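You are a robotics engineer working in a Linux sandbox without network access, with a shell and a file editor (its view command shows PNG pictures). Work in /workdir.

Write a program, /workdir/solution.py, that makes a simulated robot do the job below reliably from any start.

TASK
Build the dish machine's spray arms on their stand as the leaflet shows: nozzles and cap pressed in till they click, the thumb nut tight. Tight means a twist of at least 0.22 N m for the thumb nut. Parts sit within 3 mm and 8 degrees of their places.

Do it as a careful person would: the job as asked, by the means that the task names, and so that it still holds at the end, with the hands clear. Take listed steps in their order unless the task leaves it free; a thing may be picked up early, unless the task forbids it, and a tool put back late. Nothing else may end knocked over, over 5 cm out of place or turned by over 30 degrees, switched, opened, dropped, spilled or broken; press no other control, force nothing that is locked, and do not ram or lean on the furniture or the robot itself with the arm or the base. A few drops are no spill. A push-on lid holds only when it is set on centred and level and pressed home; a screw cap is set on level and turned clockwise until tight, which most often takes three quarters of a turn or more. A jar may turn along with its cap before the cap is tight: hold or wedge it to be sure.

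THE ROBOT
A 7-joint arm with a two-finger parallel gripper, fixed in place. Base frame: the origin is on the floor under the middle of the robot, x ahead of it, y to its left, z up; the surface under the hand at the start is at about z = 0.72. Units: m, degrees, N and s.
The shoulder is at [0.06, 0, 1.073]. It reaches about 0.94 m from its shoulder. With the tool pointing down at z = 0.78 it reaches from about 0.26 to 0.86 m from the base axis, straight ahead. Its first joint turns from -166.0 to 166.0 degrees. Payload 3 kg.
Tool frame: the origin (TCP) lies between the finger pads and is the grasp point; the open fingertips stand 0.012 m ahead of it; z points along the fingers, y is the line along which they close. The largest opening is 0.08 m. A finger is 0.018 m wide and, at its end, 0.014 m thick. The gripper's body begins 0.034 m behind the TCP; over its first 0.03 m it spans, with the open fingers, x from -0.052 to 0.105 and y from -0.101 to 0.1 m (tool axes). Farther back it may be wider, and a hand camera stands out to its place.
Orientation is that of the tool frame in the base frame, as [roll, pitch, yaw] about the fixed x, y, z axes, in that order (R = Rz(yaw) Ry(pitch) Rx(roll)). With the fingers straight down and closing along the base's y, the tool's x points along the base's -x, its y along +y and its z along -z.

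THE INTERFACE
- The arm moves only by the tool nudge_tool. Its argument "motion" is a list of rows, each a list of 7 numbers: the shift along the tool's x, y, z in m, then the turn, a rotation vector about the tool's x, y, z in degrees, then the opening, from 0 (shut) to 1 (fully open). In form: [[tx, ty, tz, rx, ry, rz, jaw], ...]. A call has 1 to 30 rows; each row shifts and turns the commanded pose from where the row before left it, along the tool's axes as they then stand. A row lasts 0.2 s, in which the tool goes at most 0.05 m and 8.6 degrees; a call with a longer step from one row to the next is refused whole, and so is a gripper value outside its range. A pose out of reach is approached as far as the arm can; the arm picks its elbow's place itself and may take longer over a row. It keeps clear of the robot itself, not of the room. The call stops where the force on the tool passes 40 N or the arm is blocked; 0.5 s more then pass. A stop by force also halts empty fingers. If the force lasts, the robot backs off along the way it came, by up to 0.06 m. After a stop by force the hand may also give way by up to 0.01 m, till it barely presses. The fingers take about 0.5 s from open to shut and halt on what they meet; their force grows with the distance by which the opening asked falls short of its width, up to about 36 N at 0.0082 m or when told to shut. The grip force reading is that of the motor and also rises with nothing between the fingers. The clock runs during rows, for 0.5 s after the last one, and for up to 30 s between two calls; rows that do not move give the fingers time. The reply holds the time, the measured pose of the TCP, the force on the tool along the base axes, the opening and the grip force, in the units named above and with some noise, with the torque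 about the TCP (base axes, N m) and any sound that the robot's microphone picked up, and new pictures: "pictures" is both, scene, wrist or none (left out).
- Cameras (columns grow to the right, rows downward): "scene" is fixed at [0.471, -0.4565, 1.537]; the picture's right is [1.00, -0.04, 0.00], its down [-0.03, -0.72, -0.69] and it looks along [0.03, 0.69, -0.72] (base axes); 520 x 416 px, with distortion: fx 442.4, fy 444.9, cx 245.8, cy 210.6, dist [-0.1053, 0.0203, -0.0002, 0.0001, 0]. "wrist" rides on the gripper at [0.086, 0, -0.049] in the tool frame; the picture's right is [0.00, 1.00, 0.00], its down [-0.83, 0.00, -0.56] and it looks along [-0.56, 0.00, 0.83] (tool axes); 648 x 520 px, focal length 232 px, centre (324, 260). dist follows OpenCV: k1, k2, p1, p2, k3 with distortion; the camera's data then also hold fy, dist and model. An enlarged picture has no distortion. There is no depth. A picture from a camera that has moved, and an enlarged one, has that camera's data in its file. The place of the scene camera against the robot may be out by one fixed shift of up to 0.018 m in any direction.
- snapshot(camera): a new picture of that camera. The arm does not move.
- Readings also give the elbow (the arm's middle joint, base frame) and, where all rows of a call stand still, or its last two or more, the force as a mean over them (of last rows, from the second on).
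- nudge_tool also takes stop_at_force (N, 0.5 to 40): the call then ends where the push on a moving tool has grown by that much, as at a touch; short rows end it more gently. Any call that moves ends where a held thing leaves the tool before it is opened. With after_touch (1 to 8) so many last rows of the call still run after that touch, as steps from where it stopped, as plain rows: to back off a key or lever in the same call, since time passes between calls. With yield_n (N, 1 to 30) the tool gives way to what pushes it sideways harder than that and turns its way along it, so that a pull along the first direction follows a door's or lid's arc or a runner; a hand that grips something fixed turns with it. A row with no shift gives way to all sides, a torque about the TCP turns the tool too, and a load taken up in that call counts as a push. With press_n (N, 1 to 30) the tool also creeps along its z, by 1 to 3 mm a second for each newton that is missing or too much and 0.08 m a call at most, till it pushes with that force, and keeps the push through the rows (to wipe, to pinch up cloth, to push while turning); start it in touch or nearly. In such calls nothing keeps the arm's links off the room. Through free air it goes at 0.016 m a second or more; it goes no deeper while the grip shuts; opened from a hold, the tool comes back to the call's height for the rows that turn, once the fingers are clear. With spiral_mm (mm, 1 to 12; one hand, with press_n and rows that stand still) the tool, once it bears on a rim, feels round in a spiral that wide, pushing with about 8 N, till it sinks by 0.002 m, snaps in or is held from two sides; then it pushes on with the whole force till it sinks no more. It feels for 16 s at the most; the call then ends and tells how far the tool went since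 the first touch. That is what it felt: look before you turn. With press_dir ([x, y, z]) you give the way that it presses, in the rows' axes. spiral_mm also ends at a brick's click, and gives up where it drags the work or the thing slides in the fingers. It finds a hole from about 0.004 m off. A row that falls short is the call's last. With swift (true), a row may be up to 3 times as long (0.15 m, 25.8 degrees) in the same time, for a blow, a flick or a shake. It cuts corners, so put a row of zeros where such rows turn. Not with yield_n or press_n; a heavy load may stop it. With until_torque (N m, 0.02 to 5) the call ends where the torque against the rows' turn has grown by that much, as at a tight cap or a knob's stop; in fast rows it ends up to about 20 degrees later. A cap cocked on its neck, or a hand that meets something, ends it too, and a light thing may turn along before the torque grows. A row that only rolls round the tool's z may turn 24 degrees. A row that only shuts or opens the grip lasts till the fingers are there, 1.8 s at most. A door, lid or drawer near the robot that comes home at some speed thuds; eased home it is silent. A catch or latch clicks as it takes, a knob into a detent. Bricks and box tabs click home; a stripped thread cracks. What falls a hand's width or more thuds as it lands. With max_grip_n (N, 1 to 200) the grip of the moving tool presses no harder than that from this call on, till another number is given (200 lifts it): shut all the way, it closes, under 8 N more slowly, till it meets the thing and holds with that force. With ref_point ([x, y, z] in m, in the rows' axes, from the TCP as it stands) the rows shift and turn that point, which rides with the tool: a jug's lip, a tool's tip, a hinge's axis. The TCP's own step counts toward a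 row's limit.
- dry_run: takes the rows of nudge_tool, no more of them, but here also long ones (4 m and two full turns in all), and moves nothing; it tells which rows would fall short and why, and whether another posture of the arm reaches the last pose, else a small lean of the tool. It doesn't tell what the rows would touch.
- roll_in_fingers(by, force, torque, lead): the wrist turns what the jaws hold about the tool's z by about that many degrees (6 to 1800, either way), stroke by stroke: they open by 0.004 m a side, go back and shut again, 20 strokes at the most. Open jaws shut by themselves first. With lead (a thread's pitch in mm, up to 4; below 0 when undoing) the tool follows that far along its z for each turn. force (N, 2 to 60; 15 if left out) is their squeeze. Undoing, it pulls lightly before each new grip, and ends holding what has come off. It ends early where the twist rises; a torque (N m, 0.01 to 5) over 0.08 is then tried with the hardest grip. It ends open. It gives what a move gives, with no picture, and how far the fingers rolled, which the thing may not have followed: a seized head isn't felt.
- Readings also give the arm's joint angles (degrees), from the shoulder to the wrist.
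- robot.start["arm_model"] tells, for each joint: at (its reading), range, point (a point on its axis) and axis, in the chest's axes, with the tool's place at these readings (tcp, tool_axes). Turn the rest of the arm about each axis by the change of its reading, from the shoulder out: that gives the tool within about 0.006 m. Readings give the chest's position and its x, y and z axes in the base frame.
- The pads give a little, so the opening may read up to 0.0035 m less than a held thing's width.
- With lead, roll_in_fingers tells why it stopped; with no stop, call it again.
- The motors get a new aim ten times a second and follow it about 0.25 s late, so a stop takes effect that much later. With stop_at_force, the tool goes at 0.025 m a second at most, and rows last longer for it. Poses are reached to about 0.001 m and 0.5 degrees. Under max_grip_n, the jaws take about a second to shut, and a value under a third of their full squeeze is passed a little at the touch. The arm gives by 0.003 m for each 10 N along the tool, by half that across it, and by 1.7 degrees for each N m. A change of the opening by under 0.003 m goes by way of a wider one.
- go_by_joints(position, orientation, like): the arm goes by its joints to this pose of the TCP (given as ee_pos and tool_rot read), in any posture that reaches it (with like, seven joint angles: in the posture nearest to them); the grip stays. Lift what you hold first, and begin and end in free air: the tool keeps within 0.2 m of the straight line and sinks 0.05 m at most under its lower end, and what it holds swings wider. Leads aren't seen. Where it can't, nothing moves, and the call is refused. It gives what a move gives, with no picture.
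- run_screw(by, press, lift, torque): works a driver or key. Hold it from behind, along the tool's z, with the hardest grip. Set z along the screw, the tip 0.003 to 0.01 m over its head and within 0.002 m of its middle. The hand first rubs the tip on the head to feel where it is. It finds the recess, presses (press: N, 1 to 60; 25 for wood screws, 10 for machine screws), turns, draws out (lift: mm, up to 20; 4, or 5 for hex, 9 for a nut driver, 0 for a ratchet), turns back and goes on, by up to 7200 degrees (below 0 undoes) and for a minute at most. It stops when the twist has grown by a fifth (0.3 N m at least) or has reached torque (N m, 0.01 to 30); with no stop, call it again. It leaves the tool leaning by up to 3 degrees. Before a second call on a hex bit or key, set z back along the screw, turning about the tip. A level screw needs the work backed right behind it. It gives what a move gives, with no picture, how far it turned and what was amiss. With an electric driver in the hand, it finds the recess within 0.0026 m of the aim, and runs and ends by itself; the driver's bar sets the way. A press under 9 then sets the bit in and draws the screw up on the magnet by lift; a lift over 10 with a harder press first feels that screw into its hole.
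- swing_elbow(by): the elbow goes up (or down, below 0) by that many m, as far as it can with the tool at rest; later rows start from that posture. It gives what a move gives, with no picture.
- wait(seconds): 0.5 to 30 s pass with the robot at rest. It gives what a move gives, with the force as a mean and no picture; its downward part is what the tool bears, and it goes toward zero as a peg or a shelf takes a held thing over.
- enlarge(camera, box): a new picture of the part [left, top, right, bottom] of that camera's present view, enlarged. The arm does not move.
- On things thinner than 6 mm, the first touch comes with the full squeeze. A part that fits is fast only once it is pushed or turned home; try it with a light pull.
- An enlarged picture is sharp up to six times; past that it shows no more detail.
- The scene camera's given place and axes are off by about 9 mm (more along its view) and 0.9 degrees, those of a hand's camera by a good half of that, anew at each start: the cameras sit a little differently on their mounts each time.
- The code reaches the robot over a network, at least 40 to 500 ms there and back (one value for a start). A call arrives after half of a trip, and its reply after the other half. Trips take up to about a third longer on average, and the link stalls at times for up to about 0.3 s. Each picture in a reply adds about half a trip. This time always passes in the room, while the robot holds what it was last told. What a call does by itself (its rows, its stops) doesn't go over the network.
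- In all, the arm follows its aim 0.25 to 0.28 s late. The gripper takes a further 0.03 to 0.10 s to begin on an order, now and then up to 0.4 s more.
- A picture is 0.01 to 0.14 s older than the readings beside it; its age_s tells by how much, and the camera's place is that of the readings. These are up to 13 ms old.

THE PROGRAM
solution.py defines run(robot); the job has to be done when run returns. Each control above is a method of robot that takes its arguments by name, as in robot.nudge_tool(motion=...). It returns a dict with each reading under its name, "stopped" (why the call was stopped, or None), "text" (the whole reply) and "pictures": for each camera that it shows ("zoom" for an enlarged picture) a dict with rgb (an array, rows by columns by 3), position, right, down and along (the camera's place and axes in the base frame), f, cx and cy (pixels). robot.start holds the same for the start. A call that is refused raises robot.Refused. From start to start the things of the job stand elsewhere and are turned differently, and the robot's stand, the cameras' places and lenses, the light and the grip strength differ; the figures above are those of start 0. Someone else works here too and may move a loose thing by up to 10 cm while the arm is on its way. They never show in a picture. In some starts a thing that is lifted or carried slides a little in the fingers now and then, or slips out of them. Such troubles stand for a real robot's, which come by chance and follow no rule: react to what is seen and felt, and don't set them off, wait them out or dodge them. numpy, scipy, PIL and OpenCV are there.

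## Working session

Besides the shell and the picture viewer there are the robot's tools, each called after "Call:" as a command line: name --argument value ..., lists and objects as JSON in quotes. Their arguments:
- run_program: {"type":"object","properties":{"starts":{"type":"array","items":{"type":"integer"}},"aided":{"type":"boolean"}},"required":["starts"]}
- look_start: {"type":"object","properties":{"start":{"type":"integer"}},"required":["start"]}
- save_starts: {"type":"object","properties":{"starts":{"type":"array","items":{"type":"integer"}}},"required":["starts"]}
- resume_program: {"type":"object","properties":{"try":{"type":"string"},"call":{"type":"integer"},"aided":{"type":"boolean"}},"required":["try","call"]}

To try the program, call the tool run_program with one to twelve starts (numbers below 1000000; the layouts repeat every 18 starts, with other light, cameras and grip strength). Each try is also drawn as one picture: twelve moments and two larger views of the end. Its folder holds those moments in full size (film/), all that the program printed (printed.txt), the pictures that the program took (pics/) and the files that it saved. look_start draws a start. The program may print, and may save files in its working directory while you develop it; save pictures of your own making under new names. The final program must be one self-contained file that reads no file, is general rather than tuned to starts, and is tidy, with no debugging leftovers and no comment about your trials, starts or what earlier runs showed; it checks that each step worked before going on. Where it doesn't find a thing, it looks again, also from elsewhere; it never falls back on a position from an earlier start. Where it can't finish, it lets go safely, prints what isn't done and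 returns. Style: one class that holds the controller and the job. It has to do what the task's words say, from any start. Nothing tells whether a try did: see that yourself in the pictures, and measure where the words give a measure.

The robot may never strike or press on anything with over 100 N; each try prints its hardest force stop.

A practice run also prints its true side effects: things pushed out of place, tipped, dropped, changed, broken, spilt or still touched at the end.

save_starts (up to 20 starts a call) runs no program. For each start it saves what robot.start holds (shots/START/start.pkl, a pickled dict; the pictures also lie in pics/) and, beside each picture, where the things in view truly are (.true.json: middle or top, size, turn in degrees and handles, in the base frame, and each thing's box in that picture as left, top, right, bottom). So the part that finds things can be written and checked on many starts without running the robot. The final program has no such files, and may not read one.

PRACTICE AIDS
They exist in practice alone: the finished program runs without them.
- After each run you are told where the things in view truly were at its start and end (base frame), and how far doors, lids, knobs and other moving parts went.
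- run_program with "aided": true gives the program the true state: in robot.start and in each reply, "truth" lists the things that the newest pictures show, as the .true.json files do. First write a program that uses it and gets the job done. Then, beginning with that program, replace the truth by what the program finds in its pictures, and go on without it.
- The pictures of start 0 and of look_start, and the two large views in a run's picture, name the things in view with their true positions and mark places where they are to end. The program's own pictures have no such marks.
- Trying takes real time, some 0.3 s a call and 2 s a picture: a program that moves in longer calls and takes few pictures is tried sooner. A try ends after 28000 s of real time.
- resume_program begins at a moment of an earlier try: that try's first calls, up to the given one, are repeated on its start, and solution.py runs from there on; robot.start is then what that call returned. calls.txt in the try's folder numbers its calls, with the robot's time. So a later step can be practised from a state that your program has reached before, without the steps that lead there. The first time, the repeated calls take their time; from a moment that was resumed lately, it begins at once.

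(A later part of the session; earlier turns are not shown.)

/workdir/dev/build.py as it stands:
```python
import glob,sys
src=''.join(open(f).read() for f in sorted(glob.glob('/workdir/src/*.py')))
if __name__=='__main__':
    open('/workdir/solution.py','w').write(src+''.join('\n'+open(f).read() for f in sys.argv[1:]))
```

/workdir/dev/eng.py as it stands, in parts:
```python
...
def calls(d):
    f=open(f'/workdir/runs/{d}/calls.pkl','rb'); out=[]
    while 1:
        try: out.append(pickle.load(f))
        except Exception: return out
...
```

```bash
cd /workdir && ls runs/013_start15 runs/013_start15/pics && cat runs/013_start15/trace.txt | cut -c1-220 && python3 - <<'E'
import pickle
exec(open('/workdir/dev/eng.py').read())
C=calls('013_start15')
for n,k,r in C[:4]:
    print(n,k if n!='nudge_tool' else '', {a:(b if a not in('pictures','arm_model') else '...') for a,b in r.items()})
E
cat dev/mont.py; ls runs/012_start8; grep -i -m3 "mean" runs/012_start8/*.txt | cut -c1-400
```

```text
runs/013_start15:
calls.pkl
calls.txt
film
film.png
pics
printed.txt
solution.py
trace.txt

runs/013_start15/pics:
000_scene.json
000_scene.png
000_wrist.json
000_wrist.png
002_zoom.json
002_zoom.png
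003_zoom.json
003_zoom.png
004_zoom.json
004_zoom.png
007_zoom.json
007_zoom.png
008_zoom.json
008_zoom.png
009_zoom.json
009_zoom.png
011_zoom.json
011_zoom.png
012_zoom.json
012_zoom.png
013_zoom.json
013_zoom.png
016_zoom.json
016_zoom.png
017_zoom.json
017_zoom.png
018_zoom.json
018_zoom.png
020_zoom.json
020_zoom.png
022_zoom.json
022_zoom.png
025_zoom.json
025_zoom.png
026_wrist.json
026_wrist.png
1/ 1 2.5 go_by swing<travel<look p[ 1.2 616.6 1047.5] r[ 179.9 -0.2 -105.1] F[-0.2 0.5 0.5] Mz0.01 w79.8 q[ 92 14 3 104 -1 62 21]
3/ 1 None enlar picture<look
4/ 1 None enlar picture
4/ 1 None enlar picture
6/ 1 5.3 go_by swing<travel<look p[ 157.7 449. 1046.8] r[-179.9 0. -165.1] F[ 0.2 -0.3 -0.1] Mz0.02 w79.8 q[ 81 -13 -3 137 -1 56 64]
7/ 1 None enlar picture<look
8/ 1 None enlar picture
9/ 1 None enlar picture
10/ 1 8.2 go_by swing<travel<look p[ 364. 294.6 1046.7] r[-179.7 -0.1 135. ] F[ 0.3 -0.3 -0.3] Mz0.03 w79.8 q[ 42 -20 2 143 1 57 88]
11/ 1 None enlar picture<look
12/ 1 None enlar picture
13/ 1 None enlar picture
14/ 1 10.9 go_by swing<travel<look p[ 579.8 104.3 1046.8] r[-180. 0.1 104.8] F[ 1.2 -0.8 0.4] Mz-0.01 w79.8 q[ 14 -2 -3 124 0 57 87]
16/ 1 None enlar picture<look
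16/ 1 None enlar picture
17/ 1 None enlar picture
18/ 2 13.4 go_by swing<travel<look p[524.2 115.3 875.2] r[179.8 0.2 105. ] F[0.8 1.2 0.7] Mz-0.02 w79.8 q[ 15 8 -1 142 0 30 89]
19/ 2 None enlar picture<look
21/ 2 15.7 go_by swing<travel<look p[481.9 95.1 865.9] r[179.7 -15.1 44.9] F[-0.2 -0.4 -0.3] Mz-0.03 w79.8 q[ 14 3 3 156 40 10 113]
21/ 2 None enlar picture<look
24/ 2 19.2 go_by swing<travel<look p[536.6 132.5 875.2] r[ 179.9 -0.1 -179.6] F[ 0.1 -0.3 -0.5] Mz0.00 w79.8 q[ 14 10 1 138 0 31 15]
25/ 2 None enlar picture<look
26/ 2 None snaps picture
start {} {'stopped': None, 'text': 'time_s: 0.0\nee_pos: [0.0688, 0.3717, 1.0347]\ntool_rot: [-180.0, 0.0, -180.0]\nft_force: [0.3, 0.3, -0.6]\nwrist_torque: [0.0, -0.01, -0.02]\nwidth: 0.0798\ngrasp_force: 0.0\njoint angles: [72.4, -29.9, 15.9, 152.9, 9.4, 56.4, 81.1]\nelbow: [0.0125, -0.078, 1.3852]\nchest position: [0.0001, 0.0001, 1.0729]\nchest axes: [[1.0, 0.0, 0.0], [0.0, 1.0, 0.0], [0.0, 0.0, 1.0]]', 'time_s': 0.0, 'ee_pos': [0.0688, 0.3717, 1.0347], 'tool_rot': [-180.0, 0.0, -180.0], 'ft_force': [0.3, 0.3, -0.6], 'wrist_torque': [0.0, -0.01, -0.02], 'width': 0.0798, 'grasp_force': 0.0, 'joint angles': [72.4, -29.9, 15.9, 152.9, 9.4, 56.4, 81.1], 'elbow': [0.0125, -0.078, 1.3852], 'chest position': [0.0001, 0.0001, 1.0729], 'chest axes': [[1.0, 0.0, 0.0], [0.0, 1.0, 0.0], [0.0, 0.0, 1.0]], 'truth': [{'name': 'spindle stand', 'centre': [0.363, 0.348, 0.785], 'size': [0.34, 0.1, 0.131], 'yaw': -45.0, 'tilt': 0, 'foot_top_z': [0.72, 0.851]}, {'name': 'thrust ring', 'centre': [0.025, 0.417, 0.729], 'size': [0.044, 0.044, 0.01], 'yaw': 132.0, 'tilt': 12, 'foot_top_z': [0.72, 0.739]}, {'name': 'square hub', 'centre': [0.124, 0.5, 0.763], 'size': [0.046, 0.046, 0.069], 'yaw': 74.0, 'tilt': 0, 'foot_top_z': [0.728, 0.797]},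 {'name': 'long wash arm', 'centre': [0.246, 0.26, 0.73], 'size': [0.376, 0.044, 0.02], 'yaw': -45.0, 'tilt': 0, 'foot_top_z': [0.72, 0.74]}, {'name': 'square spacer', 'centre': [0.071, 0.55, 0.74], 'size': [0.036, 0.036, 0.024], 'yaw': 150.0, 'tilt': 0, 'foot_top_z': [0.728, 0.752]}, {'name': 'short rinse arm', 'centre': [-0.008, 0.605, 0.736], 'size': [0.236, 0.044, 0.016], 'yaw': 41.0, 'tilt': 0, 'foot_top_z': [0.728, 0.744]}, {'name': 'bronze collar', 'centre': [0.007, 0.518, 0.733], 'size': [0.038, 0.038, 0.01], 'yaw': -52.0, 'tilt': 0, 'foot_top_z': [0.728, 0.738]}, {'name': 'thumb nut', 'centre': [0.219, 0.637, 0.736], 'size': [0.036, 0.036, 0.016], 'yaw': 128.0, 'tilt': 0, 'foot_top_z': [0.728, 0.744]}, {'name': 'spindle cap', 'centre': [-0.001, 0.763, 0.729], 'size': [0.019, 0.019, 0.017], 'yaw': 135.0, 'tilt': 0, 'foot_top_z': [0.72, 0.737]}, {'name': 'wash nozzle', 'centre': [0.637, 0.023, 0.732], 'size': [0.019, 0.019, 0.024], 'yaw': 174.0, 'tilt': 0, 'foot_top_z': [0.72, 0.744]}, {'name': 'wash nozzle', 'centre': [0.417, 0.196, 0.729], 'size': [0.019, 0.019, 0.024], 'yaw': 27.0, 'tilt': 90, 'foot_top_z': [0.716, 0.743]}, {'name': 'wash nozzle', 'centre': [0.549, 0.327, 0.732], 'size': [0.019, 0.019, 0.024], 'yaw': 148.0, 'tilt': 0, 'foot_top_z': [0.72, 0.744]}, {'name': 'wash nozzle', 'centre': [0.398, 0.191, 0.732], 'size': [0.019, 0.019, 0.024], 'yaw': 161.0, 'tilt': 0, 'foot_top_z': [0.72, 0.744]}, {'name': 'wash nozzle', 'centre': [0.488, -0.017, 0.732], 'size': [0.019, 0.019, 0.024], 'yaw': -49.0, 'tilt': 0, 'foot_top_z': [0.72, 0.744]}, {'name': 'wash nozzle', 'centre': [0.306, 0.131, 0.732], 'size': [0.019, 0.019, 0.024], 'yaw': -53.0, 'tilt': 0, 'foot_top_z': [0.72, 0.744]}, {'name': 'corner nozzle', 'centre': [0.344, 0.07, 0.732], 'size': [0.019, 0.019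, 0.024], 'yaw': -43.0, 'tilt': 0, 'foot_top_z': [0.72, 0.744]}], 'pictures': '...', 'arm_model': '...'}
go_by_joints {'position': [0.001479936917231754, 0.6169510702097041, 1.0468770483143635], 'like': [95.42050634395187, 13.462181990556363, -3.638327658366041e-05, 104.48045383692032, -0.0005520786270120093, 62.053913616591835, 20.426386851320505], 'orientation': [179.99999999999997, 0.0, -105.00000000000001]} {'stopped': None, 'text': 'time_s: 2.5\nee_pos: [0.0012, 0.6166, 1.0475]\ntool_rot: [179.9, -0.2, -105.1]\nft_force: [-0.2, 0.5, 0.5]\nwrist_torque: [0.03, 0.01, 0.01]\nwidth: 0.0798\ngrasp_force: 0.0\njoint angles: [92.5, 13.5, 3.2, 104.4, -0.7, 62.3, 21.0]\nelbow: [0.0455, 0.1518, 1.3573]\nchest position: [0.0001, 0.0002, 1.0729]\nchest axes: [[1.0, 0.0001, 0.0], [-0.0001, 1.0, 0.0], [0.0, 0.0, 1.0]]', 'time_s': 2.5, 'ee_pos': [0.0012, 0.6166, 1.0475], 'tool_rot': [179.9, -0.2, -105.1], 'ft_force': [-0.2, 0.5, 0.5], 'wrist_torque': [0.03, 0.01, 0.01], 'width': 0.0798, 'grasp_force': 0.0, 'joint angles': [92.5, 13.5, 3.2, 104.4, -0.7, 62.3, 21.0], 'elbow': [0.0455, 0.1518, 1.3573], 'chest position': [0.0001, 0.0002, 1.0729], 'chest axes': [[1.0, 0.0001, 0.0], [-0.0001, 1.0, 0.0], [0.0, 0.0, 1.0]], 'truth': [{'name': 'spindle stand', 'centre': [0.363, 0.348, 0.785], 'size': [0.34, 0.1, 0.131], 'yaw': -45.0, 'tilt': 0, 'foot_top_z': [0.72, 0.851]}, {'name': 'thrust ring', 'centre': [0.025, 0.417, 0.729], 'size': [0.044, 0.044, 0.01], 'yaw': 132.0, 'tilt': 12, 'foot_top_z': [0.72, 0.739]}, {'name': 'square hub', 'centre': [0.124, 0.5, 0.763], 'size': [0.046, 0.046, 0.069], 'yaw': 74.0, 'tilt': 0, 'foot_top_z': [0.728, 0.797]}, {'name': 'long wash arm', 'centre': [0.246, 0.26, 0.73], 'size': [0.376, 0.044, 0.02], 'yaw': -45.0, 'tilt': 0, 'foot_top_z': [0.72, 0.74]},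 {'name': 'square spacer', 'centre': [0.071, 0.55, 0.74], 'size': [0.036, 0.036, 0.024], 'yaw': 150.0, 'tilt': 0, 'foot_top_z': [0.728, 0.752]}, {'name': 'short rinse arm', 'centre': [-0.008, 0.605, 0.736], 'size': [0.236, 0.044, 0.016], 'yaw': 41.0, 'tilt': 0, 'foot_top_z': [0.728, 0.744]}, {'name': 'bronze collar', 'centre': [0.007, 0.518, 0.733], 'size': [0.038, 0.038, 0.01], 'yaw': -52.0, 'tilt': 0, 'foot_top_z': [0.728, 0.738]}, {'name': 'thumb nut', 'centre': [0.219, 0.637, 0.736], 'size': [0.036, 0.036, 0.016], 'yaw': 128.0, 'tilt': 0, 'foot_top_z': [0.728, 0.744]}, {'name': 'spindle cap', 'centre': [-0.001, 0.763, 0.729], 'size': [0.019, 0.019, 0.017], 'yaw': 135.0, 'tilt': 0, 'foot_top_z': [0.72, 0.737]}, {'name': 'wash nozzle', 'centre': [0.637, 0.023, 0.732], 'size': [0.019, 0.019, 0.024], 'yaw': 174.0, 'tilt': 0, 'foot_top_z': [0.72, 0.744]}, {'name': 'wash nozzle', 'centre': [0.417, 0.196, 0.729], 'size': [0.019, 0.019, 0.024], 'yaw': 27.0, 'tilt': 90, 'foot_top_z': [0.716, 0.743]}, {'name': 'wash nozzle', 'centre': [0.549, 0.327, 0.732], 'size': [0.019, 0.019, 0.024], 'yaw': 148.0, 'tilt': 0, 'foot_top_z': [0.72, 0.744]}, {'name': 'wash nozzle', 'centre': [0.398, 0.191, 0.732], 'size': [0.019, 0.019, 0.024], 'yaw': 161.0, 'tilt': 0, 'foot_top_z': [0.72, 0.744]}, {'name': 'wash nozzle', 'centre': [0.488, -0.017, 0.732], 'size': [0.019, 0.019, 0.024], 'yaw': -49.0, 'tilt': 0, 'foot_top_z': [0.72, 0.744]}, {'name': 'wash nozzle', 'centre': [0.306, 0.131, 0.732], 'size': [0.019, 0.019, 0.024], 'yaw': -53.0, 'tilt': 0, 'foot_top_z': [0.72, 0.744]}, {'name': 'corner nozzle', 'centre': [0.344, 0.07, 0.732], 'size': [0.019, 0.019, 0.024], 'yaw': -43.0, 'tilt': 0, 'foot_top_z': [0.72, 0.744]}], 'pictures': '...'}
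enlarge {'camera': 'wrist', 'box': [27.2, 0.0, 621.8, 477.1]} {'stopped': None, 'text': '1.09 times; it has an f, cx and cy of its own', '1.09 times; it has an f, cx and cy of its own': '', 'truth': [{'name': 'spindle stand', 'centre': [0.363, 0.348, 0.785], 'size': [0.34, 0.1, 0.131], 'yaw': -45.0, 'tilt': 0, 'foot_top_z': [0.72, 0.851]}, {'name': 'thrust ring', 'centre': [0.025, 0.417, 0.729], 'size': [0.044, 0.044, 0.01], 'yaw': 132.0, 'tilt': 12, 'foot_top_z': [0.72, 0.739]}, {'name': 'square hub', 'centre': [0.124, 0.5, 0.763], 'size': [0.046, 0.046, 0.069], 'yaw': 74.0, 'tilt': 0, 'foot_top_z': [0.728, 0.797]}, {'name': 'long wash arm', 'centre': [0.246, 0.26, 0.73], 'size': [0.376, 0.044, 0.02], 'yaw': -45.0, 'tilt': 0, 'foot_top_z': [0.72, 0.74]}, {'name': 'square spacer', 'centre': [0.071, 0.55, 0.74], 'size': [0.036, 0.036, 0.024], 'yaw': 150.0, 'tilt': 0, 'foot_top_z': [0.728, 0.752]}, {'name': 'short rinse arm', 'centre': [-0.008, 0.605, 0.736], 'size': [0.236, 0.044, 0.016], 'yaw': 41.0, 'tilt': 0, 'foot_top_z': [0.728, 0.744]}, {'name': 'bronze collar', 'centre': [0.007, 0.518, 0.733], 'size': [0.038, 0.038, 0.01], 'yaw': -52.0, 'tilt': 0, 'foot_top_z': [0.728, 0.738]}, {'name': 'thumb nut', 'centre': [0.219, 0.637, 0.736], 'size': [0.036, 0.036, 0.016], 'yaw': 128.0, 'tilt': 0, 'foot_top_z': [0.728, 0.744]}, {'name': 'spindle cap', 'centre': [-0.001, 0.763, 0.729], 'size': [0.019, 0.019, 0.017], 'yaw': 135.0, 'tilt': 0, 'foot_top_z': [0.72, 0.737]}, {'name': 'wash nozzle', 'centre': [0.637, 0.023, 0.732], 'size': [0.019, 0.019, 0.024], 'yaw': 174.0, 'tilt': 0, 'foot_top_z': [0.72, 0.744]}, {'name': 'wash nozzle', 'centre': [0.417, 0.196, 0.729], 'size': [0.019, 0.019, 0.024], 'yaw': 27.0, 'tilt': 90, 'foot_top_z': [0.716, 0.743]}, {'name': 'wash nozzle', 'centre':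 [0.549, 0.327, 0.732], 'size': [0.019, 0.019, 0.024], 'yaw': 148.0, 'tilt': 0, 'foot_top_z': [0.72, 0.744]}, {'name': 'wash nozzle', 'centre': [0.398, 0.191, 0.732], 'size': [0.019, 0.019, 0.024], 'yaw': 161.0, 'tilt': 0, 'foot_top_z': [0.72, 0.744]}, {'name': 'wash nozzle', 'centre': [0.488, -0.017, 0.732], 'size': [0.019, 0.019, 0.024], 'yaw': -49.0, 'tilt': 0, 'foot_top_z': [0.72, 0.744]}, {'name': 'wash nozzle', 'centre': [0.306, 0.131, 0.732], 'size': [0.019, 0.019, 0.024], 'yaw': -53.0, 'tilt': 0, 'foot_top_z': [0.72, 0.744]}, {'name': 'corner nozzle', 'centre': [0.344, 0.07, 0.732], 'size': [0.019, 0.019, 0.024], 'yaw': -43.0, 'tilt': 0, 'foot_top_z': [0.72, 0.744]}], 'pictures': '...'}
enlarge {'camera': 'wrist', 'box': [206.1, 7.5, 526.2, 264.4]} {'stopped': None, 'text': '2.02 times; it has an f, cx and cy of its own', '2.02 times; it has an f, cx and cy of its own': '', 'truth': [{'name': 'spindle stand', 'centre': [0.363, 0.348, 0.785], 'size': [0.34, 0.1, 0.131], 'yaw': -45.0, 'tilt': 0, 'foot_top_z': [0.72, 0.851]}, {'name': 'thrust ring', 'centre': [0.025, 0.417, 0.729], 'size': [0.044, 0.044, 0.01], 'yaw': 132.0, 'tilt': 12, 'foot_top_z': [0.72, 0.739]}, {'name': 'square hub', 'centre': [0.124, 0.5, 0.763], 'size': [0.046, 0.046, 0.069], 'yaw': 74.0, 'tilt': 0, 'foot_top_z': [0.728, 0.797]}, {'name': 'long wash arm', 'centre': [0.246, 0.26, 0.73], 'size': [0.376, 0.044, 0.02], 'yaw': -45.0, 'tilt': 0, 'foot_top_z': [0.72, 0.74]}, {'name': 'square spacer', 'centre': [0.071, 0.55, 0.74], 'size': [0.036, 0.036, 0.024], 'yaw': 150.0, 'tilt': 0, 'foot_top_z': [0.728, 0.752]}, {'name': 'short rinse arm', 'centre': [-0.008, 0.605, 0.736], 'size': [0.236, 0.044, 0.016], 'yaw': 41.0, 'tilt': 0, 'foot_top_z': [0.728, 0.744]}, {'name': 'bronze collar', 'centre': [0.007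, 0.518, 0.733], 'size': [0.038, 0.038, 0.01], 'yaw': -52.0, 'tilt': 0, 'foot_top_z': [0.728, 0.738]}, {'name': 'thumb nut', 'centre': [0.219, 0.637, 0.736], 'size': [0.036, 0.036, 0.016], 'yaw': 128.0, 'tilt': 0, 'foot_top_z': [0.728, 0.744]}, {'name': 'spindle cap', 'centre': [-0.001, 0.763, 0.729], 'size': [0.019, 0.019, 0.017], 'yaw': 135.0, 'tilt': 0, 'foot_top_z': [0.72, 0.737]}, {'name': 'wash nozzle', 'centre': [0.637, 0.023, 0.732], 'size': [0.019, 0.019, 0.024], 'yaw': 174.0, 'tilt': 0, 'foot_top_z': [0.72, 0.744]}, {'name': 'wash nozzle', 'centre': [0.417, 0.196, 0.729], 'size': [0.019, 0.019, 0.024], 'yaw': 27.0, 'tilt': 90, 'foot_top_z': [0.716, 0.743]}, {'name': 'wash nozzle', 'centre': [0.549, 0.327, 0.732], 'size': [0.019, 0.019, 0.024], 'yaw': 148.0, 'tilt': 0, 'foot_top_z': [0.72, 0.744]}, {'name': 'wash nozzle', 'centre': [0.398, 0.191, 0.732], 'size': [0.019, 0.019, 0.024], 'yaw': 161.0, 'tilt': 0, 'foot_top_z': [0.72, 0.744]}, {'name': 'wash nozzle', 'centre': [0.488, -0.017, 0.732], 'size': [0.019, 0.019, 0.024], 'yaw': -49.0, 'tilt': 0, 'foot_top_z': [0.72, 0.744]}, {'name': 'wash nozzle', 'centre': [0.306, 0.131, 0.732], 'size': [0.019, 0.019, 0.024], 'yaw': -53.0, 'tilt': 0, 'foot_top_z': [0.72, 0.744]}, {'name': 'corner nozzle', 'centre': [0.344, 0.07, 0.732], 'size': [0.019, 0.019, 0.024], 'yaw': -43.0, 'tilt': 0, 'foot_top_z': [0.72, 0.744]}], 'pictures': '...'}
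import cv2,numpy as np,sys
def mont(files,out,cols=3,scale=1.0,label=True):
    ims=[cv2.imread(f) if isinstance(f,str) else f for f in files]
    h=max(i.shape[0] for i in ims); w=max(i.shape[1] for i in ims)
    rows=(len(ims)+cols-1)//cols
    can=np.zeros((rows*h,cols*w,3),np.uint8)
    for k,i in enumerate(ims):
        can[k//cols*h:k//cols*h+i.shape[0],k%cols*w:k%cols*w+i.shape[1]]=i
        if label and isinstance(files[k],str): cv2.putText(can,files[k].split('/')[-1][:-4],(k%cols*w+5,k//cols*h+int(18/scale)),0,.6/scale,(0,255,255),max(1,int(1.5/scale)))
    if scale!=1: can=cv2.resize(can,None,fx=scale,fy=scale,interpolation=cv2.INTER_AREA)
    cv2.imwrite(out,can)
if __name__=='__main__':
    mont(sys.argv[3:],'/workdir/tmp/m.png',int(sys.argv[1]),float(sys.argv[2]))
calls.txt
film
film.png
pics
printed.txt
solution.py
runs/012_start8/printed.txt:IN 311.5 p [458.9   4.6 848.5] F [2.6, -1.0, -1.1] M [-0.01, -0.04, 0.03] w 0.0355 24.3 mean force: [2.81, -1.31, -0.59] stops so far: 1, the hardest at 40 N [([0.458, 0.005, 0.841], -119.0, 0)]
runs/012_start8/printed.txt:still 378.7 p [458.1   5.  838.2] F [-0.2, 0.4, -0.6] M [0.05, -0.03, -0.01] w 0.035 24.2 mean force: [0.35, -0.73, -0.08] stops so far: 1, the hardest at 40 N [([0.458, 0.005, 0.832], -156.0, 0)]
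runs/012_start8/printed.txt:still 380.0 p [458.1   5.  838.2] F [0.9, -0.4, -0.7] M [0.1, -0.03, 0.04] w 0.035 24.3 mean force: [0.26, -0.31, 0.14] stops so far: 1, the hardest at 40 N [([0.458, 0.005, 0.832], -156.0, 0)]
```

View /workdir/start0/pics/000_scene.png

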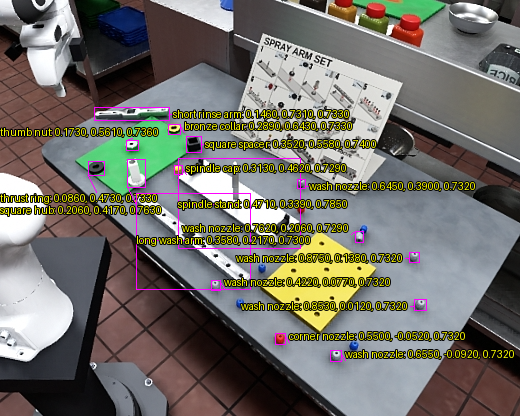

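```bash
cd /workdir && python3 dev/mont.py 3 0.85 runs/013_start15/pics/{003,004,009,012,013,017}_zoom.png; grep -rh -i -m2 "heard" runs/0{08,09,10,11}*/printed.txt | cut -c1-260; grep -n "text" dev/base.py | head
```

```text
press 3 111.2 p [458.7 -86.6 792.2] err [ 0.24 -0.43  2.2 ] F [-2.7, 1.3, 7.4] M [0.0, 0.02, 0.01] w 0.0176 23.8  mean force: [-2.6, 0.74, 6.43] heard: snap
press -2 466.8 p [459.3  95.3 802.5] F [-0.1, 0.2, 7.0] M [-0.02, 0.04, 0.0] w 0.0 16.7 mean force: [-0.21, -0.56, 6.42] heard: snap stops so far: 2, the hardest at 40 N [([0.458, 0.095, 0.778], 112.0, 0)]
press -2 484.7 p [ 458.5 -125.5  802.7] F [-0.9, -0.5, 6.5] M [0.02, 0.01, -0.03] w 0.0 16.9 mean force: [-1.56, 0.45, 7.09] heard: snap stops so far: 2, the hardest at 40 N [([0.458, -0.126, 0.779], -87.0, 1)]
37:        extra=[l for l in r['text'].split('\n') if l.split(':')[0] not in ('time_s','ee_pos','tool_rot','ft_force','wrist_torque','width','grasp_force','joint angles','elbow','chest position','chest axes',"joints allow a turn about the tool's z of")]
```

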